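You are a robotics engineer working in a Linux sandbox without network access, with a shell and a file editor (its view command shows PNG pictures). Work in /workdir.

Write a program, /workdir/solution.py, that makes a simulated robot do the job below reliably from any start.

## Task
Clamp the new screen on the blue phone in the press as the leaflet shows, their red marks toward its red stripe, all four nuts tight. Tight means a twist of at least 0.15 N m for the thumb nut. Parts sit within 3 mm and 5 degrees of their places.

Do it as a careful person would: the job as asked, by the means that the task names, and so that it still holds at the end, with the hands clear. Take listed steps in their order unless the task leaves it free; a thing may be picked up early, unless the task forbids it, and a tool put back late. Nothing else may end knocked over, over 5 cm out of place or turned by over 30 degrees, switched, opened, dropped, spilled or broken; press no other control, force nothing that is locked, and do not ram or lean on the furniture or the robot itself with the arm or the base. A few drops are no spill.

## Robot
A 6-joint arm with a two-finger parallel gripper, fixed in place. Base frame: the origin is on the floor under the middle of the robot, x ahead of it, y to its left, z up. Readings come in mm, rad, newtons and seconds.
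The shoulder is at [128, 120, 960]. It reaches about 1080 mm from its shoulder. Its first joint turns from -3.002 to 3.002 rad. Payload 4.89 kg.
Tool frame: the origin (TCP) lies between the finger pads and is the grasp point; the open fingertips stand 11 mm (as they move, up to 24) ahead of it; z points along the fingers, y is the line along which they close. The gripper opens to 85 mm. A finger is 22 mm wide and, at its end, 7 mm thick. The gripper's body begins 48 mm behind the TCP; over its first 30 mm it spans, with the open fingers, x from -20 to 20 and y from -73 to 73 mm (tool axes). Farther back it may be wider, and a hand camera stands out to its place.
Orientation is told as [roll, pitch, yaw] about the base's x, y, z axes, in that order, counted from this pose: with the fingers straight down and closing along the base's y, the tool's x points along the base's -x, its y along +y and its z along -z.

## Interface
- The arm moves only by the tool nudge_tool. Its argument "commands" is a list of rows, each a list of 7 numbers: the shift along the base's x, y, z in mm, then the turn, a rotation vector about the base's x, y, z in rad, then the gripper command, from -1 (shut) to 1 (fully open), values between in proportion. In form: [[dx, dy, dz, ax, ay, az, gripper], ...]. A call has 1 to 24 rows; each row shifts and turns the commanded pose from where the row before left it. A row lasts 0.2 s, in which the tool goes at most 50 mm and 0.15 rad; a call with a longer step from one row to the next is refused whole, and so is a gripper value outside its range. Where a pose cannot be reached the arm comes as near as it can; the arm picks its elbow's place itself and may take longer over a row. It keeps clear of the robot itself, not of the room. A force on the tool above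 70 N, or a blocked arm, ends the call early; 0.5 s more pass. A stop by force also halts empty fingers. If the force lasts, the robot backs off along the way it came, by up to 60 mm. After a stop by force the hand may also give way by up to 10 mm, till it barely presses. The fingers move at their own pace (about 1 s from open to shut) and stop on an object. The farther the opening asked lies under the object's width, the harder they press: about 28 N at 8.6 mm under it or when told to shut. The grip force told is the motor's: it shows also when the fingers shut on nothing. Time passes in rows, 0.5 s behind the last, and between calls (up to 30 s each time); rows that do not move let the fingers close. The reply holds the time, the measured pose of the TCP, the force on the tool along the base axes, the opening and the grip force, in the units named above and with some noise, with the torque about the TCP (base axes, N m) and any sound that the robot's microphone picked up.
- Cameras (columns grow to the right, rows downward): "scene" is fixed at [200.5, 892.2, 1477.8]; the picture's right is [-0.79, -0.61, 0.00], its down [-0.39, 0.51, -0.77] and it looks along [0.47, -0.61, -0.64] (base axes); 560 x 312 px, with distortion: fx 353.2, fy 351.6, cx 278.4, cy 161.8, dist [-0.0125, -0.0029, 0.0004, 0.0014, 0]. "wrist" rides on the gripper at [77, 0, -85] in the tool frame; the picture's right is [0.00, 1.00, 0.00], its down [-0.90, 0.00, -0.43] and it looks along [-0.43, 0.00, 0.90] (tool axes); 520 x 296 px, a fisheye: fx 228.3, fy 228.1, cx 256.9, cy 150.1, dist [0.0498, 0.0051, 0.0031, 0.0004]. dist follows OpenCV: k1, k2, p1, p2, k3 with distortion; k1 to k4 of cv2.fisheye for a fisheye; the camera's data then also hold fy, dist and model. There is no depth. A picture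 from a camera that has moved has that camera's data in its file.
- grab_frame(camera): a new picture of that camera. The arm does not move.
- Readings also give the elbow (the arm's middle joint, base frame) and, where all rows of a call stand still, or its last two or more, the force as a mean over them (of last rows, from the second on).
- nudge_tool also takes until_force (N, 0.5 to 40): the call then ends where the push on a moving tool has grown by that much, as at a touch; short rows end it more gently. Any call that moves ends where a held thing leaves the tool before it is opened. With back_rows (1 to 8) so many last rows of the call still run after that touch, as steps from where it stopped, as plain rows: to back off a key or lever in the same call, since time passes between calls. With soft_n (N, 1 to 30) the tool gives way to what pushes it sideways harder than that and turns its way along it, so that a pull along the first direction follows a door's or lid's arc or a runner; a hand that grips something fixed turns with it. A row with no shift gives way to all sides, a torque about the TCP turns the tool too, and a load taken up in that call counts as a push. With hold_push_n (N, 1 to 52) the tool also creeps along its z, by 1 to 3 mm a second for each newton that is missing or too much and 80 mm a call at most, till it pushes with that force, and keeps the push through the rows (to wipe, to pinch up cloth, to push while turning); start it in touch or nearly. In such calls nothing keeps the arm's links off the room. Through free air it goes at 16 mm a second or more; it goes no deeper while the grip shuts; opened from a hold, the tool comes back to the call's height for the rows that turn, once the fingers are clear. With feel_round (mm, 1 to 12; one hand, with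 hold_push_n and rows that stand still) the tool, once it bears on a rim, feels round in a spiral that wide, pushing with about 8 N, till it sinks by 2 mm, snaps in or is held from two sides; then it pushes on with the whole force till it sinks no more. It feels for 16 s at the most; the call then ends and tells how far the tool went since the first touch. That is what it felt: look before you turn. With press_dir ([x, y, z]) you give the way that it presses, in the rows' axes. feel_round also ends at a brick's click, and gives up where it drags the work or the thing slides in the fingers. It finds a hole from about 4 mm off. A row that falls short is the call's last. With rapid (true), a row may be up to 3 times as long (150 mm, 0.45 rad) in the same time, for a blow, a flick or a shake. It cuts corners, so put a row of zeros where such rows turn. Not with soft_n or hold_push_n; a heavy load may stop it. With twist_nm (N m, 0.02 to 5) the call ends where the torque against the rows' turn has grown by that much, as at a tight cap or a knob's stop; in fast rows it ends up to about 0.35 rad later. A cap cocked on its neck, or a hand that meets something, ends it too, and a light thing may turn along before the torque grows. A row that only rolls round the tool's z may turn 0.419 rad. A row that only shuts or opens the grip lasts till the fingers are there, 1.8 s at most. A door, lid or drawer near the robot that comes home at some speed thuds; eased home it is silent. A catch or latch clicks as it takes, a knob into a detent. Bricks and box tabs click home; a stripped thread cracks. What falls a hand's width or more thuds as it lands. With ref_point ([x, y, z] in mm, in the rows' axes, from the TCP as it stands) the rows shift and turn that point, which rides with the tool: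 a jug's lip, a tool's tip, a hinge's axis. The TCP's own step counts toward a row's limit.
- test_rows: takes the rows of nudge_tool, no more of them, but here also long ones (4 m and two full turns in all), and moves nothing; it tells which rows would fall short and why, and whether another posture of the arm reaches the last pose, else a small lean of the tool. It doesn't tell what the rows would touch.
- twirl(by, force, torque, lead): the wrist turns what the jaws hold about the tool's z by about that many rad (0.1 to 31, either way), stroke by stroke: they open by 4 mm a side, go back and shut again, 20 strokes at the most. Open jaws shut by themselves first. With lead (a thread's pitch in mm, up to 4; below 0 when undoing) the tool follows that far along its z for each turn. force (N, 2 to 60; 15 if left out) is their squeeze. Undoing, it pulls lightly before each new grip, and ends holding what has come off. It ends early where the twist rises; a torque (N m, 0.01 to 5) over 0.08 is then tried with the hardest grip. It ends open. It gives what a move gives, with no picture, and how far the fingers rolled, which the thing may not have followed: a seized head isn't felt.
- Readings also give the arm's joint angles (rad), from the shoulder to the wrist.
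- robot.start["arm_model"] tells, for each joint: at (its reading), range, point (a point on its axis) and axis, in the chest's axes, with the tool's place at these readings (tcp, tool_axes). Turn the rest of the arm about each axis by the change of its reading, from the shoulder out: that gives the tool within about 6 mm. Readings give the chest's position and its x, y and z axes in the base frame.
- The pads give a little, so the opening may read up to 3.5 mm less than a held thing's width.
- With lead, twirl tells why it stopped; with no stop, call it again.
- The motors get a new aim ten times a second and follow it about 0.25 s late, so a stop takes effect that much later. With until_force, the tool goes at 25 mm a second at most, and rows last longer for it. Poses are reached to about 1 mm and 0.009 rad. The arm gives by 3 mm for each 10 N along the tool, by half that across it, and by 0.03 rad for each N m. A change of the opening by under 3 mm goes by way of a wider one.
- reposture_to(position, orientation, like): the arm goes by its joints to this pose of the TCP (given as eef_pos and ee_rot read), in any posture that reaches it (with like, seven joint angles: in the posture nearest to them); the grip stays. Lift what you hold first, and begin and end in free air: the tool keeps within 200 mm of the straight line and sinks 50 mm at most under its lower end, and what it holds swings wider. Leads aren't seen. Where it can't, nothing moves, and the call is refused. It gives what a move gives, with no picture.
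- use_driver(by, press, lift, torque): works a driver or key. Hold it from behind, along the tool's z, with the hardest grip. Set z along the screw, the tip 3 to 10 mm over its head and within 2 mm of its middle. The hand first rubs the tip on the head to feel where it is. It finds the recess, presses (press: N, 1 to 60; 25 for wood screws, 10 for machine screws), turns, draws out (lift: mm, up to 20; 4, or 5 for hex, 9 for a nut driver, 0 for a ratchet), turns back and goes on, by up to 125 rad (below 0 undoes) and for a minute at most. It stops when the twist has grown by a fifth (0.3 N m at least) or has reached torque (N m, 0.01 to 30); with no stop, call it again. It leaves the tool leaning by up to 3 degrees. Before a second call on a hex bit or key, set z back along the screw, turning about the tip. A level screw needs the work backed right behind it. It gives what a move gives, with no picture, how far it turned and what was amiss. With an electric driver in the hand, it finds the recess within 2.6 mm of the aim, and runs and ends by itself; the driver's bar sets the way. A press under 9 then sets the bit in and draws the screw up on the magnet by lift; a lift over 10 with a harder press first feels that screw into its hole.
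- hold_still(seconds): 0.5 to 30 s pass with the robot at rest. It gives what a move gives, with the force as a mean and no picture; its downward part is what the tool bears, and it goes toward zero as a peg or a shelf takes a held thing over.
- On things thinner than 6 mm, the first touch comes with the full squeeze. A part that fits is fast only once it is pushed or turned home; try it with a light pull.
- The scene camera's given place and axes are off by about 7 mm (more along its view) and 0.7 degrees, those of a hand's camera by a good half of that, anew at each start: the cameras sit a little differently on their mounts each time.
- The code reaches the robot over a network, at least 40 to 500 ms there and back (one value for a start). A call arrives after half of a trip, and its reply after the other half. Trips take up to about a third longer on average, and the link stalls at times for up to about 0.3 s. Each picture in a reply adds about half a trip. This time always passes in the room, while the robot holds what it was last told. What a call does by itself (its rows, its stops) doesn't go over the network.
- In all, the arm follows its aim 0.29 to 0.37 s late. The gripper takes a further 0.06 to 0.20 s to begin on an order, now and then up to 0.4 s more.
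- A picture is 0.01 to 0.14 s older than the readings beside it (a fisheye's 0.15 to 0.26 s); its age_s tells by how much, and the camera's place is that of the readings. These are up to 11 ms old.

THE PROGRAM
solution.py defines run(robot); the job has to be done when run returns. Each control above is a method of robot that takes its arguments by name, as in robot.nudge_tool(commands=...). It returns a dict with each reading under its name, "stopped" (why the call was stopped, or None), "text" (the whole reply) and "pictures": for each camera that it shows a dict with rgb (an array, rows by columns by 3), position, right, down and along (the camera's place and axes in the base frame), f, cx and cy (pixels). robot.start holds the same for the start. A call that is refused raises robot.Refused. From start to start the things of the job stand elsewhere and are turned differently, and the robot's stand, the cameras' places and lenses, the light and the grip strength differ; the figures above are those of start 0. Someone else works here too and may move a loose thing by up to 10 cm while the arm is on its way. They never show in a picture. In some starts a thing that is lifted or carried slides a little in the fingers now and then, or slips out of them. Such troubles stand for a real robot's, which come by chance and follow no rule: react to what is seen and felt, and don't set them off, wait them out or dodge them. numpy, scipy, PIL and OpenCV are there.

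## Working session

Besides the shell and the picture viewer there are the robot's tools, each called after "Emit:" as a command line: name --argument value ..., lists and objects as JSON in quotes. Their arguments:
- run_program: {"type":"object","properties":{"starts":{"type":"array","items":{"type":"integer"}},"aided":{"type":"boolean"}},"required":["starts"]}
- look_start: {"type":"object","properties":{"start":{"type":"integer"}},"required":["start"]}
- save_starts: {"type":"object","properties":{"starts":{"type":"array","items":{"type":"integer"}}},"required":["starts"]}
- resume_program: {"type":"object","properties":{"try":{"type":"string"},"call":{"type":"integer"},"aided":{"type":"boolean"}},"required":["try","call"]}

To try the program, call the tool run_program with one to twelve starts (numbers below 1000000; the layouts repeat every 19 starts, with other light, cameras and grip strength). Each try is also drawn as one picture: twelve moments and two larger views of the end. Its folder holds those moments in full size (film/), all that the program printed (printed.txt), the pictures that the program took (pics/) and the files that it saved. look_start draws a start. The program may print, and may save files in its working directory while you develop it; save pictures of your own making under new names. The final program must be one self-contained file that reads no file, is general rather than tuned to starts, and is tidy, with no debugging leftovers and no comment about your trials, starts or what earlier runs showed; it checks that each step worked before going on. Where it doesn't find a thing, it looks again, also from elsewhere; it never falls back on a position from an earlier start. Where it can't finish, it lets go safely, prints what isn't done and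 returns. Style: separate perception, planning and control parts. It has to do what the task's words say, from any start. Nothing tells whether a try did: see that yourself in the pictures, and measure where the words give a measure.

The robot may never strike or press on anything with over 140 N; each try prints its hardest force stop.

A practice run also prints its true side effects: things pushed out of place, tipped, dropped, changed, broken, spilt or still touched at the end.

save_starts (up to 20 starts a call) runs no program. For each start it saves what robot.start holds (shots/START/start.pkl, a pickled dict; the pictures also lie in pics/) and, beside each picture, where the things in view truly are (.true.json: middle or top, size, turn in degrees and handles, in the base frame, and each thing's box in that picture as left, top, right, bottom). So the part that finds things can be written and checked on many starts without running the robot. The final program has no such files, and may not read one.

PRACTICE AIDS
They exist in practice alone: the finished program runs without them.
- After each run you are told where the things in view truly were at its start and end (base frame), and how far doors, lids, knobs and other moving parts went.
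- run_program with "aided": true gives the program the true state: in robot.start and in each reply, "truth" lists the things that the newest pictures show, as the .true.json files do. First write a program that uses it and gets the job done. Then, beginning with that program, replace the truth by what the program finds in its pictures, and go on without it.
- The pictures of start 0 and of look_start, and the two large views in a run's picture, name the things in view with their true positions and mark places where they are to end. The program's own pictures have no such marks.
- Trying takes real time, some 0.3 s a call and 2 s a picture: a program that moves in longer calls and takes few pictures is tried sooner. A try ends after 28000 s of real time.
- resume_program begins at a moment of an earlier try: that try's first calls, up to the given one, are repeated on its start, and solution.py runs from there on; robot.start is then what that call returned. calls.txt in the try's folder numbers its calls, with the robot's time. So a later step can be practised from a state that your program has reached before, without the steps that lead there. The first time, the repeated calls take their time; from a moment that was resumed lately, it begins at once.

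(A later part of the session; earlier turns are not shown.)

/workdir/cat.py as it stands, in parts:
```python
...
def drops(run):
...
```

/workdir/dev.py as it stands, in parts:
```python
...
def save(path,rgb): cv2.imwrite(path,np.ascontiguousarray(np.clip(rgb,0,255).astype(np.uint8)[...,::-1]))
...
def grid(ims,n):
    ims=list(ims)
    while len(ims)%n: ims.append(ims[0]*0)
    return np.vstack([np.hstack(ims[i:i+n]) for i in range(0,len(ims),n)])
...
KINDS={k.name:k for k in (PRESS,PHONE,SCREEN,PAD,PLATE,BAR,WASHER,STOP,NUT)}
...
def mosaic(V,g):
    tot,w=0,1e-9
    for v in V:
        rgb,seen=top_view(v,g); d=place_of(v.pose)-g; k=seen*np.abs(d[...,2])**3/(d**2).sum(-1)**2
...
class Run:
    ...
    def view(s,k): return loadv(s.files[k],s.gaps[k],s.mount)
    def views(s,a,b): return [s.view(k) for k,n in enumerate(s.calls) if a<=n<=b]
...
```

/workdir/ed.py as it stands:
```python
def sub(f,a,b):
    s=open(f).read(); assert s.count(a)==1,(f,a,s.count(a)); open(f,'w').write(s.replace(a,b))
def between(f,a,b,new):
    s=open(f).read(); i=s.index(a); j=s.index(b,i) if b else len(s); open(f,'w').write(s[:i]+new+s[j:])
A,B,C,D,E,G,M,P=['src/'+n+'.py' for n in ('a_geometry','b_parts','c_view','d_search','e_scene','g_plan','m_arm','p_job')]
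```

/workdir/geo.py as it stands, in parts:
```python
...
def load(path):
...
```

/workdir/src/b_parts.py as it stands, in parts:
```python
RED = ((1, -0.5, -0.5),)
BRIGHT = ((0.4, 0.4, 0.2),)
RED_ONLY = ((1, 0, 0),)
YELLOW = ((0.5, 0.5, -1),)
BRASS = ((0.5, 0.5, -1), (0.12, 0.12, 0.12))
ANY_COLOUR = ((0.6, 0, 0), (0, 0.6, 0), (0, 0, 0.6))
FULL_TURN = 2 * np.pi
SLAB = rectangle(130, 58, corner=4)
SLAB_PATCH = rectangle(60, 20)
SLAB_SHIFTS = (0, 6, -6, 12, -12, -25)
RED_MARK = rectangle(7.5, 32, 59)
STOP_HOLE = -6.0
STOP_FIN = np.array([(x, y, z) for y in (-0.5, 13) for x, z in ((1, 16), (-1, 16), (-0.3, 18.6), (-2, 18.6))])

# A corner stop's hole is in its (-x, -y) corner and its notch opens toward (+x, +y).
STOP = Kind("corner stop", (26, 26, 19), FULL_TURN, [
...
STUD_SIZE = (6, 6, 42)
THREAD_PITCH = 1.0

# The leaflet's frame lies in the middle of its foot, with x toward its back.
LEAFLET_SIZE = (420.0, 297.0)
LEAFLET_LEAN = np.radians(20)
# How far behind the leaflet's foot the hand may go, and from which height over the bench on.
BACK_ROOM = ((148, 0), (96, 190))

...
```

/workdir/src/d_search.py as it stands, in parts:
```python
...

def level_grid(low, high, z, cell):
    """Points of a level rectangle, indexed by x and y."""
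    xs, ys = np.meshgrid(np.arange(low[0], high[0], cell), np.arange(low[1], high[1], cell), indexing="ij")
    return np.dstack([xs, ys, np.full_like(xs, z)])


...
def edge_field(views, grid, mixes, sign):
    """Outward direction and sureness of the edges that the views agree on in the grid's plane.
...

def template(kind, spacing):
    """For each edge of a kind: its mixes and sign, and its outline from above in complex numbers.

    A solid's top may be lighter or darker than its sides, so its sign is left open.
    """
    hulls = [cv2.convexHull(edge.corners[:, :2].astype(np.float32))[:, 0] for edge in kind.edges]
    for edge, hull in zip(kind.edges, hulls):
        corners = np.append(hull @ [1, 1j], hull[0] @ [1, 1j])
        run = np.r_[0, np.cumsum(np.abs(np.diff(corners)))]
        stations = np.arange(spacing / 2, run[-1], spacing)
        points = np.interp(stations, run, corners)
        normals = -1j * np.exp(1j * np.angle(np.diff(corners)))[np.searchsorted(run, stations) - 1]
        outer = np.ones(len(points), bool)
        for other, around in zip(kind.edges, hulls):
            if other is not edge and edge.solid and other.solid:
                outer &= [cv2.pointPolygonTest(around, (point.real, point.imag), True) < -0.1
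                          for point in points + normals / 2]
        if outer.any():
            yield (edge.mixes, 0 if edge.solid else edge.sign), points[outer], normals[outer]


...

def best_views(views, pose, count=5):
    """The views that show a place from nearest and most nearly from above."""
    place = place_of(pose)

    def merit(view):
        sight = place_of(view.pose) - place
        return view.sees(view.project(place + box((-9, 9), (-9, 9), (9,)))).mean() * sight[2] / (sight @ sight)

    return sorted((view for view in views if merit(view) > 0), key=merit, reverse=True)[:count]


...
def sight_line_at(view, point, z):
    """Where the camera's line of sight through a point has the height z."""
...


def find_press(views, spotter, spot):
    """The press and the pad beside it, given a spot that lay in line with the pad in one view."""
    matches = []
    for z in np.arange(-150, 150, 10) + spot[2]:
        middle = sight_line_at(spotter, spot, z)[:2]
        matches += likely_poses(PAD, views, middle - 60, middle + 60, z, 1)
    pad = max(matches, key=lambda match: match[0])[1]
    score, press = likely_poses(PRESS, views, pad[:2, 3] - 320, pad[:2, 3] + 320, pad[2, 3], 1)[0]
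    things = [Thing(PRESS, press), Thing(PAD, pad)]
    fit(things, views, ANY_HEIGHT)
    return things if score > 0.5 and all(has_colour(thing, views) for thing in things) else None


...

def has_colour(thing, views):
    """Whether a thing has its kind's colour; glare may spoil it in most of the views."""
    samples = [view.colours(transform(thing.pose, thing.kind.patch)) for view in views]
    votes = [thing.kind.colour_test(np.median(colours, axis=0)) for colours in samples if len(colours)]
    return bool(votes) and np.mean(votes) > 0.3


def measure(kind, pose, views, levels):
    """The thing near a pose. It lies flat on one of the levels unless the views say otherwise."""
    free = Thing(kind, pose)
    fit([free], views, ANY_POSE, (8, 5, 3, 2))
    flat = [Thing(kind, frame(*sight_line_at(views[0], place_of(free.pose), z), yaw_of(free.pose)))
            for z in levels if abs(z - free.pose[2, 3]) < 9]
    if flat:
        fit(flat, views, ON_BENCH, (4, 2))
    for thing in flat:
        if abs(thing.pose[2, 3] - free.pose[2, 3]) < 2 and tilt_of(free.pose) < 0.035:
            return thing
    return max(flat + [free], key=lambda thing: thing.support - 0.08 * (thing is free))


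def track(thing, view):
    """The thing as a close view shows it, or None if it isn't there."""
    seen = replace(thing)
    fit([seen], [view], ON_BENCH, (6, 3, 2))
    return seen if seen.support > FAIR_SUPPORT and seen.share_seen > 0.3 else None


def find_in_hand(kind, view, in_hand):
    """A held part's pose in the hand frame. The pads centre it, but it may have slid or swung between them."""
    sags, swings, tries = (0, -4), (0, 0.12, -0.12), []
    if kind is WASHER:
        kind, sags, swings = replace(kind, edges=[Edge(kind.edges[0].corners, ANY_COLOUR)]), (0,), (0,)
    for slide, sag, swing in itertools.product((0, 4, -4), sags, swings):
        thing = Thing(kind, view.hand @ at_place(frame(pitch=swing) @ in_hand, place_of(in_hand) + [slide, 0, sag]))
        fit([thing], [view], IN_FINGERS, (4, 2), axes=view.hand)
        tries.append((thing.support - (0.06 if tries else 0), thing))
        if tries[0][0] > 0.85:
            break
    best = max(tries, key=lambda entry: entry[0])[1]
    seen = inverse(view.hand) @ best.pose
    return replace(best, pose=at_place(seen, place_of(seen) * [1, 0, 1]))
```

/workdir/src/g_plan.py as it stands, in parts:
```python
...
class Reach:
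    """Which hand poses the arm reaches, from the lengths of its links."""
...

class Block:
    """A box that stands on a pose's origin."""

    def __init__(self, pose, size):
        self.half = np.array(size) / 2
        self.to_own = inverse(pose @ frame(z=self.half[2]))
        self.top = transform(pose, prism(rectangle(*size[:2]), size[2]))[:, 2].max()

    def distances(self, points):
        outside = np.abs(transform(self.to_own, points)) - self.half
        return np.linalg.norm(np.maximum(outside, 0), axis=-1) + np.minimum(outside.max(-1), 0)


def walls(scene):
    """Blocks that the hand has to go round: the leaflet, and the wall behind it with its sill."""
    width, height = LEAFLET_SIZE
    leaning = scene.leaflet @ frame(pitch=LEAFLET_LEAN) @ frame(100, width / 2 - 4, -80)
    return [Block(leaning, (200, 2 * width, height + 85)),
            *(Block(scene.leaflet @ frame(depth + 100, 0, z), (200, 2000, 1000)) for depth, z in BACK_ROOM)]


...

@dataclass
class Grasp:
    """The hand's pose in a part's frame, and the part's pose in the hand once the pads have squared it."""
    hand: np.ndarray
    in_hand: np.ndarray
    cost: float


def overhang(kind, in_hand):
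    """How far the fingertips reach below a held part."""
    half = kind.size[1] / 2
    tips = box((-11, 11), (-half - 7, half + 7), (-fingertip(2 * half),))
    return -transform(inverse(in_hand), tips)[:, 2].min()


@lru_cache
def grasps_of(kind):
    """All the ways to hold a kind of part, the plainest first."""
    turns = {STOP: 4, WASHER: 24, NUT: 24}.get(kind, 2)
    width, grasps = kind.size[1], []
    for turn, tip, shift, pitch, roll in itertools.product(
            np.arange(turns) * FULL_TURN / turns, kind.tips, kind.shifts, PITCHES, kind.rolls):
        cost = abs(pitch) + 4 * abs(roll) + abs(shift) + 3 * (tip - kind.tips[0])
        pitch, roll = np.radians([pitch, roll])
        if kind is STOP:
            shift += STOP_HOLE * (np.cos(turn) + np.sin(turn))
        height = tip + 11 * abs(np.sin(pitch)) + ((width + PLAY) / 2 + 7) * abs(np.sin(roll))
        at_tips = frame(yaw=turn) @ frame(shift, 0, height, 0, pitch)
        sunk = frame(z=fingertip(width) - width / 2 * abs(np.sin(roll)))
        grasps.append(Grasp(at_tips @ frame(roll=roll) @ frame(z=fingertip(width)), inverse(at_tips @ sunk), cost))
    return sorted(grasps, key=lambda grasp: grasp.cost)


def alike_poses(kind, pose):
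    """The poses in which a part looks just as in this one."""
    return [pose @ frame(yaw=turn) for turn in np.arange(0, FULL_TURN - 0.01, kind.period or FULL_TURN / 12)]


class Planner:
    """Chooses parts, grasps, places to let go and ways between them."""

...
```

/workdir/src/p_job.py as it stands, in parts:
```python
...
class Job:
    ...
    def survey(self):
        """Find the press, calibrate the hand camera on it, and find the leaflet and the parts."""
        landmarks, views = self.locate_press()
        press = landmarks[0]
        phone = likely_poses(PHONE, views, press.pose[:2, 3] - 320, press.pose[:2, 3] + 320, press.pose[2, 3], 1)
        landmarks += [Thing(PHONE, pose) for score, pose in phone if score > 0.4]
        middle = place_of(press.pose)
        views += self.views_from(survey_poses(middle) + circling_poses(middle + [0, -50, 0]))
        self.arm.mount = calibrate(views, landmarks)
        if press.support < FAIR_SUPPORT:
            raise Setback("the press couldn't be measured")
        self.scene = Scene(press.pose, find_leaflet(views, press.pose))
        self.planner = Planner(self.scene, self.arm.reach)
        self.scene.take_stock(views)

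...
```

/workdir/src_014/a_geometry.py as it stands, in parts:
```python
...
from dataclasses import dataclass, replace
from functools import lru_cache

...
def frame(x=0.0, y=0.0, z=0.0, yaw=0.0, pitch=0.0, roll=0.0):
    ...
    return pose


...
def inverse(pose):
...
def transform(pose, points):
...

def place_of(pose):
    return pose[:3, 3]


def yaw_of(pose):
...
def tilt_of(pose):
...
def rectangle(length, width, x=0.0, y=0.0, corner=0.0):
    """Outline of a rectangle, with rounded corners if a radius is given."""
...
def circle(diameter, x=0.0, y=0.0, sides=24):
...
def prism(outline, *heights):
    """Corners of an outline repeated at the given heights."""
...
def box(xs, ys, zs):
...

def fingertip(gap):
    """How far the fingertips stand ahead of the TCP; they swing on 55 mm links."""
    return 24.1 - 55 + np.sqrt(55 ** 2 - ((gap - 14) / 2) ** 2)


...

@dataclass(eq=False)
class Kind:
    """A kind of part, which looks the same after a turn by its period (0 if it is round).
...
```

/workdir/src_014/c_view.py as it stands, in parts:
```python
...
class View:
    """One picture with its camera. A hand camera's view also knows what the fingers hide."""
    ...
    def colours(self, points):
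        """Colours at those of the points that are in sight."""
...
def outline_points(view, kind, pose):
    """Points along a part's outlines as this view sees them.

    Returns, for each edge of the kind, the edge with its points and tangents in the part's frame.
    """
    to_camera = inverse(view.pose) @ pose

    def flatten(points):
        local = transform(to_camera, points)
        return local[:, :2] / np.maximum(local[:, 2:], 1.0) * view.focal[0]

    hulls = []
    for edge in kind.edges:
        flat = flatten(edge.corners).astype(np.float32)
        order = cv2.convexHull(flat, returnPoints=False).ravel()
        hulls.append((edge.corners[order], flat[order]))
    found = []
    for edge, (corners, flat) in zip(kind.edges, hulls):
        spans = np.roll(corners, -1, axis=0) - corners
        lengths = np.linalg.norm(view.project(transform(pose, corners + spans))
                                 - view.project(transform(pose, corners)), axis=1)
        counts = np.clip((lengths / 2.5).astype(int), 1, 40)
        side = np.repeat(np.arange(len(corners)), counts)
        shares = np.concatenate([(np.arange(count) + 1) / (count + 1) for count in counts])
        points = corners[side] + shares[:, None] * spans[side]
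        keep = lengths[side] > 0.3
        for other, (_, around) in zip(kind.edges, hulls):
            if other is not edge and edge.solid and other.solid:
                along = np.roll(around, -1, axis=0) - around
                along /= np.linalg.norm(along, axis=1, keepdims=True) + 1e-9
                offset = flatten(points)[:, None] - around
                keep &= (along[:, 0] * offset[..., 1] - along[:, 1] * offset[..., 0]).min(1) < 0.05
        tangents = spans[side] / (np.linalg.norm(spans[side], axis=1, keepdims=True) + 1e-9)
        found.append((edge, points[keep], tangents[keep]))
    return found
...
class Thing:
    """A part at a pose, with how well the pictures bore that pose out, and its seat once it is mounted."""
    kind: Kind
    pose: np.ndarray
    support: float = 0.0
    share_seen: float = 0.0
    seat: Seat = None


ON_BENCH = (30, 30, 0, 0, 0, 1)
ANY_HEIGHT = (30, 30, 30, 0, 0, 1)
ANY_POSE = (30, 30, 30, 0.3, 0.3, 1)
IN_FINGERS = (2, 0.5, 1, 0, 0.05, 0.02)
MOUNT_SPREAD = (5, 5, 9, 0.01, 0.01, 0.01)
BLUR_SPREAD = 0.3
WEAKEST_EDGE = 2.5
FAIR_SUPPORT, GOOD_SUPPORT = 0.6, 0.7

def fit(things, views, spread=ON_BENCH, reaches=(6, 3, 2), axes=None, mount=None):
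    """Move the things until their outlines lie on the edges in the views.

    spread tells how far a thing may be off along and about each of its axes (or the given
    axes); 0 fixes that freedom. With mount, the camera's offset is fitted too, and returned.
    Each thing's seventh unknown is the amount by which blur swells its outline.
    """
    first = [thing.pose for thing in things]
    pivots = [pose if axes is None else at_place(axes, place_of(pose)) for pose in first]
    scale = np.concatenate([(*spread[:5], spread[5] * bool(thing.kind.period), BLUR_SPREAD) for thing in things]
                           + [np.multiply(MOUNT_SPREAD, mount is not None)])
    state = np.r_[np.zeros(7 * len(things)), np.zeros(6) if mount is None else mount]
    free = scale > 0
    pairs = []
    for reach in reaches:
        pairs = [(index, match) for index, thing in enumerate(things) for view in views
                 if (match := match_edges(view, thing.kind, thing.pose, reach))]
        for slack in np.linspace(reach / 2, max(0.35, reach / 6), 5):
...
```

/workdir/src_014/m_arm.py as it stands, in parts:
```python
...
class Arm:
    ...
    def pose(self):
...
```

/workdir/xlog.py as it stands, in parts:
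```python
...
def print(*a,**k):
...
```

View /workdir/start0/pics/000_scene.png

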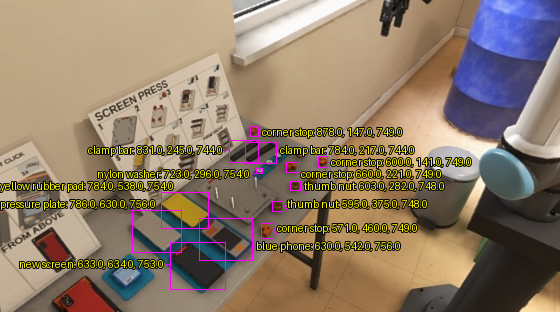

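```bash
cd /workdir && export OMP_NUM_THREADS=1 OPENBLAS_NUM_THREADS=1 && cp -r src src_015 && cat > t13.py <<'E'
from dev import *
import scipy; print(scipy.__version__, cv2.__version__)
st=pickle.load(open('shots/0/start.pkl','rb')); r=Reach(st); print(vars(r)); print(np.array(st['arm_model']['point'])); print(st['arm_model']['range'])
ims=[]
for run in ('014_start41','014_start44','014_start47'):
    R=Run(run); V=R.views(0,75)[3:]; p=place_of(R.press)
    g=level_grid(p[:2]-(240,350),p[:2]+(200,350),p[2]-8,1.0); ims.append(np.rot90(mosaic(V,g),1))
    i=next(i for i,l in enumerate(R.lines) if l.startswith('STOCK'))
    for l in R.lines[i:i+19]:
        if any(k in l for k in('phone','screen','pad','plate','washer')): print(l[:80])
save('v/a.png',np.hstack(ims))
E
python3 t13.py; cat t6.py
```

```text
1.16.1 4.12.0
{'base': array([ 60.,   0., 960.]), 'length': np.float64(817.0351988633104), 'offset': np.float64(134.02228), 'wrist_link': np.float64(99.96195999999999), 'hand_length': np.float64(242.10869999999997), 'wrist_range': 3.05433}
[[  60.     0.     0. ]
 [ 128.1  120.     0. ]
 [ 128.1  120.     0. ]
 [  76.2   -1.2  424.7]
 [ 414.7 -193.4  377.9]
 [ 477.4  -82.9  377.9]
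 [ 564.3 -132.3  277.9]]
[[-2.96706, 2.96706], [-1.65806, 1.95477], [0.0, 0.0], [0.03491, 2.86234], [-1.15192, 4.76475], [-2.96706, 2.96706], [-3.05433, 3.05433]]
   blue phone [615.57 503.86 751.98] rpy [ 0.    0.   -1.75] sup 1.00 seen 1.00 
   new screen [618.52 595.85 751.98] rpy [ 0.    0.   -1.75] sup 0.90 seen 1.00 
   rubber pad [769.13 499.11 753.43] rpy [  1.49  -0.28 178.32] sup 1.00 seen 1.
   pressure plate [772.95 591.42 751.98] rpy [  0.     0.   178.11] sup 0.89 see
   washer [722.33 246.72 751.98] rpy [0.   0.   0.01] sup 0.99 seen 1.00 
   washer [722.48 108.61 751.98] rpy [ 0.    0.   -0.01] sup 0.96 seen 1.00 
   washer [722.49 154.47 751.98] rpy [ 0.    0.   -0.03] sup 0.95 seen 1.00 
   washer [722.38 200.45 751.98] rpy [ 0.    0.   -0.03] sup 0.95 seen 1.00 
   blue phone [686.1  544.27 752.22] rpy [0.   0.   0.01] sup 0.99 seen 1.00 
   new screen [686.14 636.34 752.22] rpy [0.   0.   0.03] sup 0.91 seen 1.00 
   rubber pad [840.23 544.65 752.22] rpy [0.   0.   0.05] sup 0.94 seen 1.00 
   pressure plate [842.32 636.35 752.22] rpy [ 0.   0.  -0.1] sup 0.86 seen 1.00
   washer [762.87 292.22 752.22] rpy [0. 0. 0.] sup 0.95 seen 1.00 
   washer [765.56 246.13 752.22] rpy [0.   0.   0.04] sup 0.93 seen 1.00 
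   washer [768.37 200.22 752.22] rpy [0.   0.   0.04] sup 0.93 seen 1.00 
   washer [771.19 154.25 752.22] rpy [0.   0.   0.19] sup 0.91 seen 1.00 
   blue phone [658.97 541.36 752.05] rpy [ 0.   0.  -6.9] sup 0.99 seen 1.00 
   new screen [669.98 632.86 752.05] rpy [ 0.    0.   -6.94] sup 0.92 seen 1.00 
   rubber pad [811.82 523.26 752.05] rpy [  0.     0.   172.99] sup 1.00 seen 1.
   pressure plate [823.27 614.13 752.05] rpy [  0.     0.   172.94] sup 0.82 see
   washer [759.68 270.9  752.05] rpy [ 0.    0.   -0.01] sup 0.96 seen 1.00 
   washer [765.06 225.15 752.05] rpy [ 0.    0.   -0.04] sup 0.94 seen 1.00 
   washer [775.81 133.71 752.05] rpy [0.   0.   0.18] sup 0.91 seen 1.00 
   washer [770.37 179.4  752.05] rpy [ 0.  0. -0.] sup 0.89 seen 1.00 
from dev import *
import time,os
def scene_of(s):
    f=f'v/scene{s}.pkl'
    if not os.path.exists(f):
        V,th=calibrated(s); sc=Scene(th[0].pose,find_leaflet(V,th[0].pose)); sc.take_stock(V)
        pickle.dump((sc.press,sc.leaflet,[(t.kind.name,t.pose,t.support) for t in sc.things]),open(f,'wb'))
    p,l,th=pickle.load(open(f,'rb')); sc=Scene(p,l); sc.things=[Thing(KINDS[n],q,u) for n,q,u in th]; sc.rests=[replace(t) for t in sc.things]
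    return sc
if __name__=='__main__':
  for s in map(int,sys.argv[1:]):
    t0=time.time(); sc=scene_of(s); t1=time.time()
    pl=Planner(sc,Reach(pickle.load(open(f'shots/{s%19}/start.pkl','rb'))))
    out=[]
    for seats in STEPS:
        kind=seats[0].kind
        for k in range(8):
            if not sc.vacant(seats): break
            if not sc.loose(kind): out.append('MISSING '+kind.name); break
            mv=pl.next_move(sc.loose(kind),sc.vacant(seats))
            if not mv: out.append('STUCK %s %s'%(kind.name,[place_of(inverse(sc.press)@t.pose).round() for t in sc.loose(kind)])); break
            th,g,seat=mv; sc.things.remove(th)
            c,h=pl.seating(g.in_hand,seat); sc.things.append(th); hp=hand_points(kind.size[1]+8); R=pl.route(frame(*place_of(sc.press)+[0,0,90]),raised(th.pose@g.hand,HOVER),hp,40); sc.things.remove(th); w=min(clearance(p,hp,walls(sc)) for l in R for p in l); ok=all(pl.reach.covers(p) for l in R for p in l); (w<5 or not ok) and out.append('ROUTE%d w%.0f %s'%(len(R),w,ok)); c0=pl.visit_cost(th.pose@g.hand,kind,th.pose[2,3],obstacles(sc))
            e=np.degrees(Rotation.from_matrix(g.hand[:3,:3]).as_euler('xyz'))
            tag='%s(y%d c%d r%d p%d k%d s%d)'%(kind.name.split()[-1],np.degrees(yaw_of(th.pose@g.hand)),g.cost,round(e[0]),round(e[1]),c0,c)
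            if h is None:
                h=pl.putting_aside(kind,g.in_hand); out.append('ASIDE '+tag+(' NOPLACE' if h is None else str(place_of(inverse(sc.press)@h).round())))
                if h is None: break
                th.pose=h@g.in_hand
            else:
                th.pose=sc.press@seat.pose; th.seat=seat
                if g.cost>0 or c0>8 or c>8: out.append(tag)
            sc.things.append(th)
    print(s,len(sc.rests),'minsup %.2f'%min(t.support for t in sc.rests),'%.0f+%.0fs'%(t1-t0,time.time()-t1),*out,flush=True)
```

View /workdir/v/a.png

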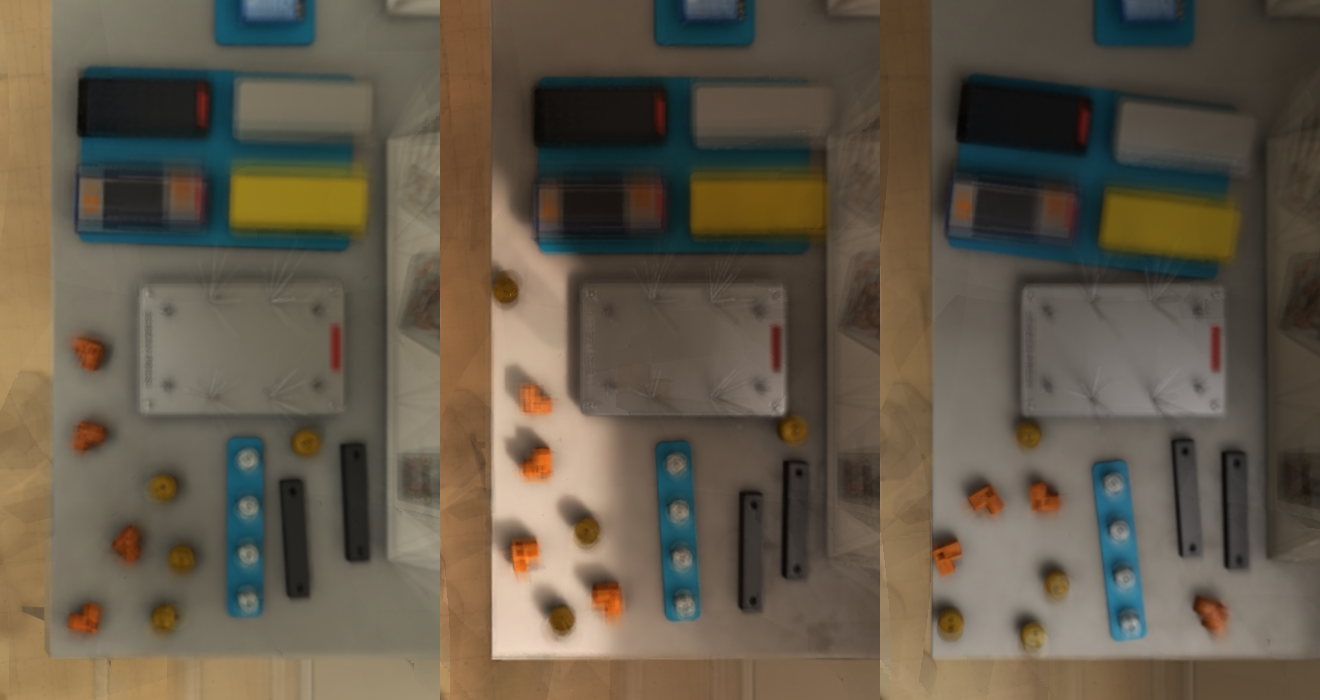

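```bash
cd /workdir && cat > e1.py <<'E'
from ed import *
# geometry
sub(A,'''def place_of(pose):''','''def backed(hand, distance):
    """A hand pose drawn back upward; a steeply rolled hand goes at right angles to its closing line."""
    across = hand[:3, 1] * (abs(hand[2, 1]) > 0.2)
    way = (0, 0, 1) - across * across[2]
    return frame(*distance * way / np.linalg.norm(way)) @ hand


def place_of(pose):''')
between(A,'''def fingertip(gap):''','''def fingertip(gap):''','''class Block:
    """A box that stands on a pose's origin."""

    def __init__(self, pose, size):
        self.half = np.array(size) / 2
        self.to_own = inverse(pose @ frame(z=self.half[2]))
        self.top = transform(pose, prism(rectangle(*size[:2]), 0, size[2]))[:, 2].max()

    def distances(self, points):
        outside = np.abs(transform(self.to_own, points)) - self.half
        return np.linalg.norm(np.maximum(outside, 0), axis=-1) + np.minimum(outside.max(-1), 0)


''')
between(A,'''@dataclass
class Edge:''','''@dataclass(eq=False)
class Seat:''','''@dataclass
class Edge:
    """A convex piece whose outline shows in pictures, and the colour change to look for there.

    With a sign, the first mix of red, green and blue is higher (+1) or lower (-1) inside the
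    outline. With sign 0 any change in the mixes counts. A flat mark faces up (+1) or down (-1).
    """
    corners: np.ndarray
    mixes: tuple
    sign: int = 0
    facing: int = 0

    @property
    def solid(self):
        return not self.facing


def printed(outline, z, mixes, sign):
    return Edge(prism(outline, z), mixes, sign, facing=1)


def hole(outline, top, mixes):
    """Both mouths of a hole through a part."""
    return [printed(outline, top, mixes, -1), Edge(prism(outline, 0), mixes, -1, facing=-1)]


@dataclass(eq=False)
class Kind:
    """A kind of part, which looks the same after a turn by its period (0 if it is round).

    Each of its colours is a test with the points at which that holds. The fingers close across
    its width, with their tips at one of the given heights over its underside. They may be shifted
    along the part, and rolled about its length by some degrees. The leans are the pitches and
    rolls, in degrees, in which it may come to lie after a fall.
    """
    name: str
    size: tuple
    period: float
    edges: list
    colours: list
    tips: tuple = ()
    shifts: tuple = (0,)
    rolls: tuple = (0,)
    leans: tuple = ()

    @cached_property
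    def body(self):
        """The corners of its solid pieces."""
        return np.vstack([edge.corners for edge in self.edges if edge.solid]
                         or [prism(rectangle(*self.size[:2]), 0, self.size[2])])

    def laid(self, pose):
        """The pose moved so that the part's middle is over the origin and its lowest point at height 0."""
        x, y, _ = transform(pose, (0, 0, self.size[2] / 2))
        return frame(-x, -y, -transform(pose, self.body)[:, 2].min()) @ pose


''')
sub(A,'from functools import lru_cache','from functools import cached_property, lru_cache')
between(B,'''# A corner stop's hole''','''PEGS = ''','''SLAB_LEANS = tuple(itertools.product((0, 15, -15), (0, 30, 60)))
MARKED_LEANS = tuple(itertools.product((0, 15, -15), (0, 30, -30, 60, -60)))

# A corner stop's hole is in its (-x, -y) corner and its notch opens toward (+x, +y).
STOP = Kind("corner stop", (26, 26, 19), FULL_TURN, [
    Edge(box((-13, 1), (-13, 13), (0, 16.2)), RED, 1),
    Edge(box((-13, 13), (-13, 1), (0, 16.2)), RED, 1),
    Edge(STOP_FIN, RED, 1),
    Edge(STOP_FIN[:, [1, 0, 2]], RED, 1),
    *hole(rectangle(6.5, 6.5, STOP_HOLE, STOP_HOLE), 16.2, RED_ONLY)],
    [(is_orange, prism([(-8, 6), (6, -8), (-5, 4), (4, -5)], 16))],
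    tips=(3, 8, 13), shifts=(0, 4, -4), rolls=(0, 7, -7),
    leans=((0, 0), (0, 180), (90, 0), (-90, 0), (0, 90), (0, -90), (45, -90), (40, 0), (-40, 0), (0, 40), (0, -40)))
# The phone and the screen have their red marks toward +x.
PHONE = Kind("blue phone", (130, 58, 8), FULL_TURN, [
    printed(RED_MARK, 8, RED, 1),
    printed(rectangle(122, 50), 8, BRIGHT, 1),
    printed(rectangle(63, 45, -6.4), 8, BRIGHT, -1),
    printed(rectangle(15.4, 16.2, -49.3), 8, RED, 1),
    printed(rectangle(20, 27, 40.1, 8), 8, RED, 1)],
    [(is_blue, box((-30, 0, 30), (-27.3, 27.3), (8,)))], tips=(0,), shifts=SLAB_SHIFTS, leans=MARKED_LEANS)
SCREEN = Kind("new screen", (130, 58, 2), FULL_TURN, [
    printed(RED_MARK, 2, RED, 1),
    Edge(prism(SLAB, 0, 2), ANY_COLOUR)],
    [(is_grey, box((-49, 40), (2, 5), (2,))), (is_orange, box((59,), (-9, 0, 9), (2,)))],
    tips=(-3.5,), shifts=SLAB_SHIFTS, leans=MARKED_LEANS)
PAD = Kind("rubber pad", (130, 58, 5), np.pi, [Edge(prism(SLAB, 0, 5), YELLOW, 1)],
           [(is_yellow, prism(SLAB_PATCH, 5))], tips=(-2,), shifts=SLAB_SHIFTS, leans=SLAB_LEANS)
PLATE = Kind("pressure plate", (130, 58, 8), np.pi, [printed(SLAB, 7.7, ANY_COLOUR, 0)],
             [(is_grey, prism(SLAB_PATCH, 8))], tips=(0,), shifts=SLAB_SHIFTS, leans=SLAB_LEANS)
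BAR = Kind("clamp bar", (116, 20, 9), np.pi, [
    Edge(prism(rectangle(116, 19.8), 0, 9), BRIGHT, -1),
    *hole(circle(7, 48, sides=12), 9, BRIGHT),
    *hole(circle(7, -48, sides=12), 9, BRIGHT)],
    [(is_grey, prism(rectangle(60, 6), 9))],
    tips=(0,), shifts=(0, 12, -12, 25, -25), rolls=(0, 4, -4, 7, -7, 10, -10),
    leans=tuple(itertools.product((0, 20, -20), (0, 45, 90))))
WASHER = Kind("washer", (18, 18, 4), 0, [
    Edge(prism(circle(18), 0.6, 3.8), RED_ONLY, 1),
    *hole(circle(6.7, sides=12), 3.8, RED_ONLY)],
    [(is_grey, prism(circle(12.5, sides=6), 4))], tips=(-1.5,), leans=((0, 0), (0, 30), (0, 60), (0, 90)))
NUT = Kind("thumb nut", (26, 26, 16), 0, [
    Edge(np.vstack([prism(circle(25.2), 6, 15), prism(circle(23.6), 16)]), BRASS),
    Edge(prism(circle(14), 0, 6), BRASS),
    *hole(circle(6.2, sides=12), 16, RED_ONLY)],
    [(is_brass, prism(circle(16, sides=6), 16))], tips=(5, 9, 13), shifts=(0, 4, -4),
    leans=((0, 0), (0, 45), (0, 90), (0, 135), (0, 180)))

# The press's frame lies in the middle of its top face, with x toward the red stripe.
PRESS = Kind("press", (200, 130, 12), FULL_TURN, [
    printed(rectangle(9, 44, 90.5), 0, RED, 1),
    Edge(prism(rectangle(199.8, 129.7, corner=6), -0.2), BRIGHT)],
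    [(is_orange, prism(rectangle(3, 30, 90.5), 0))])
''')
sub(B,'''RED_MARK = rectangle(7.5, 32, 59)
''','''RED_MARK = rectangle(7.5, 32, 59)
''')
sub(B,'''(-2, 18.6))])

SLAB_LEANS''','''(-2, 18.6))])
SLAB_LEANS''')
sub(B,'''THREAD_PITCH = 1.0
''','''THREAD_PITCH = 1.0

# The flat parts and the washers are laid out on two mats, each on risers as high as the press.
MAT_HEIGHT = 4.0
SLAB_MAT, SLAB_RISER, SLAB_RISER_PLACES = (266, 176, MAT_HEIGHT), (14, 40, 12), (37.5, -37.5)
WASHER_MAT, WASHER_RISER = (184, 36, MAT_HEIGHT), (11, 20, 12)
''')
# view
sub(C,'''    hulls = []
    for edge in kind.edges:
''','''    eye = place_of(inverse(to_camera))
    edges = [edge for edge in kind.edges
             if edge.solid or edge.facing * (eye[2] - edge.corners[0, 2]) > 0.25 * np.linalg.norm(eye)]
    hulls = []
    for edge in edges:
''')
sub(C,'for edge, (corners, flat) in zip(kind.edges, hulls):','for edge, (corners, flat) in zip(edges, hulls):')
sub(C,'for other, (_, around) in zip(kind.edges, hulls):','for other, (_, around) in zip(edges, hulls):')
sub(C,'for each edge of the kind, the edge','for each edge that shows, the edge')
sub(C,'''    seat: Seat = None

''','''    seat: Seat = None

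    @property
    def middle(self):
        return self.pose @ frame(z=self.kind.size[2] / 2)

    @property
    def upright(self):
        return tilt_of(self.pose) < 0.1

''')
sub(C,'''    scale = np.concatenate([(*spread[:5], spread[5] * bool(thing.kind.period), BLUR_SPREAD) for thing in things]''','''    scale = np.concatenate([(*spread[:5], spread[5] * bool(thing.kind.period), BLUR_SPREAD) for thing in things]''')
# search
between(D,'def template(kind, spacing):','def best_views(','''def template(kind, attitude):
    """A part's outlines from straight above, in level layers.

    Yields the mixes, sign and height of each piece with its points, its normals (both as complex
    numbers) and its weight. A solid's top may be lighter or darker than its sides, so its sign is left open.
    """
    overhead = View(dict(rgb=np.zeros((1, 1, 3)), f=1e5 / kind.size[0], cx=0, cy=0,
                         position=(0, 0, 1000), right=(1, 0, 0), down=(0, -1, 0), along=(0, 0, -1)))
    outlines = outline_points(overhead, kind, attitude)
    total = sum(np.sqrt(len(points)) for _, points, _ in outlines)
    for edge, points, tangents in outlines:
        points = transform(attitude, points)
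        normals = 1j * np.exp(1j * np.angle(tangents @ attitude[:3, :3].T @ [1, 1j, 0]))
        layers = np.round(points[:, 2] / LAYER) * LAYER
        for z in np.unique(layers):
            yield ((edge.mixes, 0 if edge.solid else edge.sign, z), points[layers == z] @ [1, 1j, 0],
                   normals[layers == z], 1 / (total * np.sqrt(len(points))))


class Matcher:
    """Slides a kind's outlines over the edges that the views show within a rectangle."""

    def __init__(self, kind, views, low, high):
        self.kind, self.views, self.spectra = kind, views, {}
        self.cell = float(np.clip(kind.size[0] / 45, 1.25, 3))
        margin = 0.6 * kind.size[0]
        self.grid = level_grid(np.subtract(low, margin), np.add(high, margin), 0, self.cell)
        self.outside = ((self.grid[..., :2] < low) | (self.grid[..., :2] > high)).any(-1)
        self.shape = [cv2.getOptimalDFTSize(size) for size in self.outside.shape]

    def spectrum(self, mixes, sign, z):
        key = mixes, sign, round(z)
        if key not in self.spectra:
            self.spectra[key] = fft2(edge_field(self.views, self.grid + (0, 0, z), mixes, sign), self.shape)
        return self.spectra[key]

    def kernels(self, pieces, yaw):
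        kernels = {key: np.zeros(self.shape, np.complex64) for key, *_ in pieces}
        for key, points, normals, weight in pieces:
            cells = np.round(points * np.exp(1j * yaw) / self.cell)
            np.add.at(kernels[key], (cells.real.astype(int), cells.imag.astype(int)),
                      weight * (normals * np.exp(1j * yaw)) ** (1 if key[1] else 2))
        return {key: fft2(kernel).conj() for key, kernel in kernels.items()}

    def likely_poses(self, heights, lean=None):
        """Yields scores and poses, the best first, for the part lying at one of the heights in a given lean."""
        attitude = np.eye(4) if lean is None else self.kind.laid(frame(0, 0, 0, 0, *np.radians(lean)))
        period = FULL_TURN if abs(attitude[2, 2]) < 0.99 else self.kind.period
        tried = list(itertools.product(np.arange(0, period or 1e-3, 3.0 * self.cell / self.kind.size[0]), heights))
        pieces = list(template(self.kind, attitude))
        best, chosen = np.full(self.outside.shape, -1.0), np.zeros(self.outside.shape, int)
        for index, (yaw, height) in enumerate(tried):
            if height == heights[0]:
                kernels = self.kernels(pieces, yaw)
            score = ifft2(sum(self.spectrum(mixes, sign, z + height) * kernel for (mixes, sign, z), kernel in kernels.items()))
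            score = score.real[:best.shape[0], :best.shape[1]]
            chosen[score > best], best = index, np.maximum(best, score)
        best[self.outside] = -1
        while best.max() > -1:
            peak = np.unravel_index(best.argmax(), best.shape)
            yaw, height = tried[chosen[peak]]
            yield float(best[peak]), frame(*self.grid[peak][:2], height, yaw) @ attitude
            best[np.linalg.norm(self.grid - self.grid[peak], axis=-1) < 0.8 * self.kind.size[1]] = -1


def best_match(kind, views, middle, half):
    """The score and pose of the best match for a level part within a square round a point."""
    return next(Matcher(kind, views, middle[:2] - half, middle[:2] + half).likely_poses([middle[2]]))


''')
sub(D,'''

def level_grid(''','''
LAYER = 4.0


def level_grid(''')
between(D,'''    matches = []
    for z in np.arange(-150''','''    things = [Thing(PRESS''','''    matches = [best_match(PAD, views, sight_line_at(spotter, spot, z), 60) for z in np.arange(-150, 150, 10) + spot[2]]
    pad = max(matches, key=lambda match: match[0])[1]
    score, press = best_match(PRESS, views, place_of(pad), 320)
''')
between(D,'def has_colour(','def find_in_hand','''def has_colour(thing, views):
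    """Whether a thing has its kind's colours; glare may spoil them in most of the views."""
    def shows(test, patch):
        samples = [view.colours(transform(thing.pose, patch)) for view in views]
        votes = [test(np.median(colours, axis=0)) for colours in samples if len(colours)]
        return bool(votes) and np.mean(votes) > 0.3

    return all(shows(*colour) for colour in thing.kind.colours)


def measure(kind, pose, views, levels):
    """The thing near a pose. It lies flat on one of the levels unless the views say otherwise."""
    free = Thing(kind, pose)
    fit([free], views, ANY_POSE, (8, 5, 3, 2))
    flat = [Thing(kind, frame(*sight_line_at(views[0], place_of(free.pose), z), yaw_of(free.pose)))
            for z in levels if abs(z - free.pose[2, 3]) < 9 and tilt_of(free.pose) < 0.5]
    if flat:
        fit(flat, views, ON_BENCH, (4, 2))
    for thing in flat:
        if abs(thing.pose[2, 3] - free.pose[2, 3]) < 2 and tilt_of(free.pose) < 0.035:
            return thing
    return max(flat + [free], key=lambda thing: thing.support - 0.08 * (thing is free))


def track(thing, view):
    """The thing as a close view shows it, or None if it isn't there."""
    seen = replace(thing)
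    fit([seen], [view], ON_BENCH, (6, 3, 2), axes=np.eye(4))
    return seen if seen.support > FAIR_SUPPORT and seen.share_seen > 0.3 else None


''')
sub(P,'''        phone = likely_poses(PHONE, views, press.pose[:2, 3] - 320, press.pose[:2, 3] + 320, press.pose[2, 3], 1)
        landmarks += [Thing(PHONE, pose) for score, pose in phone if score > 0.4]
        middle = place_of(press.pose)
''','''        middle = place_of(press.pose)
        score, phone = best_match(PHONE, views, middle, 320)
        if score > 0.4:
            landmarks.append(Thing(PHONE, phone))
''')
between(G,'class Block:','def walls(','')
E
python3 e1.py && cat > t14.py <<'E'
# all attitudes compete near each dropped part
from cat import *
import time
D=[d for r in sorted(glob.glob('runs/015_*')) for d in drops(r.split('/')[1])]
name=sys.argv[1]; L=[x for x in D if name in x['name'] and x['true']]; L0=[x for x in D if name in x['name']]
idx=list(map(int,sys.argv[2].split(','))) if len(sys.argv)>2 else range(len(L0))
for i in idx:
    d=L0[i]
    if not d['true']: continue
    kind=KINDS[d['name']]; Pt=np.array(d['true']['centre']); V=d['R'].views(d['n']+3,d['b'])[-11:]; b=d['R'].press[2,3]-12
    t0=time.time(); M=Matcher(kind,V,Pt[:2]-25,Pt[:2]+25); out=[]
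    for lean in kind.leans:
        s,p=next(M.likely_poses(b+np.arange(0,49,4.),lean)); near=best_views(V,p); t=measure(kind,p,near,[b,b+12]); out.append((t.support*has_colour(t,near),s,lean,t))
    out.sort(key=lambda o:-o[0])
    print(i,'t%d z%d'%(d['true']['tilt'],Pt[2]-740),' | '.join('%.2f(%.2f)%s t%.0f d%.1f lo%.1f'%(u,s,str(l).replace(' ',''),np.degrees(tilt_of(t.pose)),np.linalg.norm(place_of(t.middle)-Pt),transform(t.pose,kind.body)[:,2].min()-b) for u,s,l,t in out[:3]),'%.0fs'%(time.time()-t0),flush=True)
E
export OMP_NUM_THREADS=1 OPENBLAS_NUM_THREADS=1; (python3 t14.py stop 0,1,2,3,4,5,6,7,8,9,10,11,12,13 > o1.txt 2>&1 & python3 t14.py stop 14,15,16,17,18,19,20,21,22,23,24,25,26,27 > o2.txt 2>&1; wait); cat o1.txt o2.txt
```

```text
0 t165 z10 0.84(0.67)(0,0) t18 d3.4 lo0.3 | 0.72(0.41)(0,-40) t38 d6.4 lo0.7 | 0.71(0.36)(0,40) t41 d9.9 lo1.8 6s
1 t0 z21 0.93(0.75)(0,0) t0 d1.0 lo12.0 | 0.93(0.50)(0,40) t0 d1.0 lo12.0 | 0.89(0.81)(0,180) t177 d2.3 lo9.7 7s
2 t0 z9 0.96(0.56)(0,40) t0 d1.0 lo0.0 | 0.96(0.81)(0,0) t0 d1.0 lo0.0 | 0.96(0.35)(40,0) t0 d1.0 lo0.0 8s
3 t165 z22 0.98(0.50)(0,40) t16 d3.9 lo13.2 | 0.98(0.77)(0,0) t16 d3.9 lo13.2 | 0.98(0.71)(-40,0) t16 d3.9 lo13.2 8s
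4 t0 z9 0.85(0.79)(0,0) t0 d1.1 lo0.0 | 0.85(0.35)(40,0) t0 d1.1 lo0.0 | 0.85(0.53)(0,40) t0 d1.1 lo0.0 8s
5 t90 z10 0.82(0.63)(45,-90) t93 d2.5 lo0.1 | 0.61(0.54)(0,90) t84 d5.1 lo-1.8 | 0.58(0.49)(0,-90) t94 d5.3 lo-2.7 8s
6 t0 z9 0.93(0.49)(0,40) t0 d0.8 lo0.0 | 0.93(0.77)(0,0) t0 d0.8 lo0.0 | 0.93(0.48)(40,0) t0 d0.8 lo0.0 7s
7 t0 z21 0.84(0.76)(0,0) t0 d1.3 lo12.0 | 0.83(0.78)(0,180) t179 d2.2 lo9.8 | 0.65(0.53)(90,0) t108 d7.4 lo0.5 6s
8 t0 z9 0.88(0.42)(40,0) t0 d0.7 lo0.0 | 0.87(0.54)(0,40) t0 d0.6 lo0.0 | 0.86(0.77)(0,0) t0 d0.6 lo0.0 8s
9 t90 z13 0.81(0.62)(-90,0) t89 d1.3 lo0.6 | 0.73(0.64)(0,90) t89 d3.1 lo0.7 | 0.56(0.30)(0,-40) t35 d7.7 lo-5.2 7s
10 t0 z21 0.97(0.58)(-40,0) t0 d0.8 lo12.0 | 0.96(0.83)(0,180) t180 d1.9 lo10.5 | 0.96(0.82)(0,0) t0 d0.8 lo12.0 6s
11 t177 z10 0.94(0.71)(0,0) t1 d3.5 lo3.9 | 0.93(0.77)(0,180) t178 d0.9 lo1.4 | 0.89(0.44)(40,0) t10 d2.7 lo1.1 7s
12 t90 z25 0.88(0.66)(-90,0) t89 d0.8 lo11.8 | 0.77(0.59)(0,-90) t89 d0.9 lo11.8 | 0.69(0.60)(90,0) t95 d2.2 lo11.8 7s
13 t0 z9 0.90(0.68)(0,180) t179 d1.7 lo-1.6 | 0.85(0.54)(-40,0) t0 d1.2 lo0.0 | 0.85(0.53)(0,40) t0 d1.2 lo0.0 7s
14 t0 z9 0.87(0.63)(0,180) t179 d1.5 lo-1.5 | 0.86(0.80)(0,0) t0 d1.1 lo0.0 | 0.86(0.51)(-40,0) t0 d1.1 lo0.0 5s
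15 t0 z9 0.98(0.64)(0,0) t0 d0.9 lo0.0 | 0.98(0.41)(-40,0) t0 d0.9 lo0.0 | 0.98(0.40)(0,40) t0 d0.9 lo0.0 7s
16 t165 z10 0.95(0.42)(0,-40) t15 d3.4 lo0.1 | 0.92(0.63)(-40,0) t18 d3.8 lo0.0 | 0.91(0.71)(0,180) t165 d0.8 lo0.6 8s
17 t0 z21 0.88(0.43)(40,0) t3 d3.0 lo12.9 | 0.84(0.61)(0,40) t0 d1.5 lo12.0 | 0.82(0.79)(0,0) t0 d1.3 lo12.0 8s
18 t0 z9 0.92(0.37)(40,0) t0 d1.2 lo0.0 | 0.92(0.49)(0,40) t0 d1.2 lo0.0 | 0.92(0.61)(0,180) t177 d1.2 lo-1.7 8s
19 t0 z21 0.87(0.44)(40,0) t0 d0.9 lo12.0 | 0.87(0.59)(0,40) t0 d0.9 lo12.0 | 0.87(0.83)(0,0) t0 d0.9 lo12.0 8s
20 t0 z9 0.88(0.76)(0,0) t0 d0.9 lo0.0 | 0.88(0.44)(0,40) t0 d0.9 lo0.0 | 0.88(0.40)(0,-40) t0 d0.9 lo0.0 8s
21 t90 z13 0.85(0.64)(0,90) t89 d1.6 lo0.4 | 0.75(0.65)(-90,0) t90 d2.9 lo-2.0 | 0.70(0.62)(90,0) t89 d1.1 lo-1.4 6s
22 t0 z9 0.99(0.41)(0,-40) t0 d0.7 lo0.0 | 0.98(0.79)(0,0) t0 d0.7 lo0.0 | 0.98(0.39)(40,0) t0 d0.7 lo0.0 7s
23 t0 z21 0.91(0.51)(40,0) t0 d0.7 lo12.0 | 0.91(0.79)(0,0) t0 d0.7 lo12.0 | 0.91(0.53)(0,40) t0 d0.7 lo12.0 7s
24 t0 z9 0.96(0.67)(0,180) t177 d2.0 lo-1.9 | 0.94(0.42)(40,0) t0 d1.6 lo0.0 | 0.93(0.78)(0,0) t0 d1.6 lo0.0 7s
25 t0 z9 0.92(0.77)(0,0) t0 d1.0 lo0.0 | 0.91(0.57)(0,40) t0 d1.0 lo0.0 | 0.91(0.68)(0,180) t176 d1.3 lo-1.6 7s
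26 t0 z9 0.92(0.57)(-40,0) t0 d1.3 lo0.0 | 0.92(0.52)(0,40) t0 d1.3 lo0.0 | 0.89(0.80)(0,0) t0 d1.3 lo0.0 5s
27 t0 z9 0.84(0.80)(0,0) t18 d1.7 lo-3.2 | 0.84(0.43)(0,-40) t0 d1.6 lo0.0 | 0.83(0.72)(0,180) t162 d1.8 lo-2.5 6s
```

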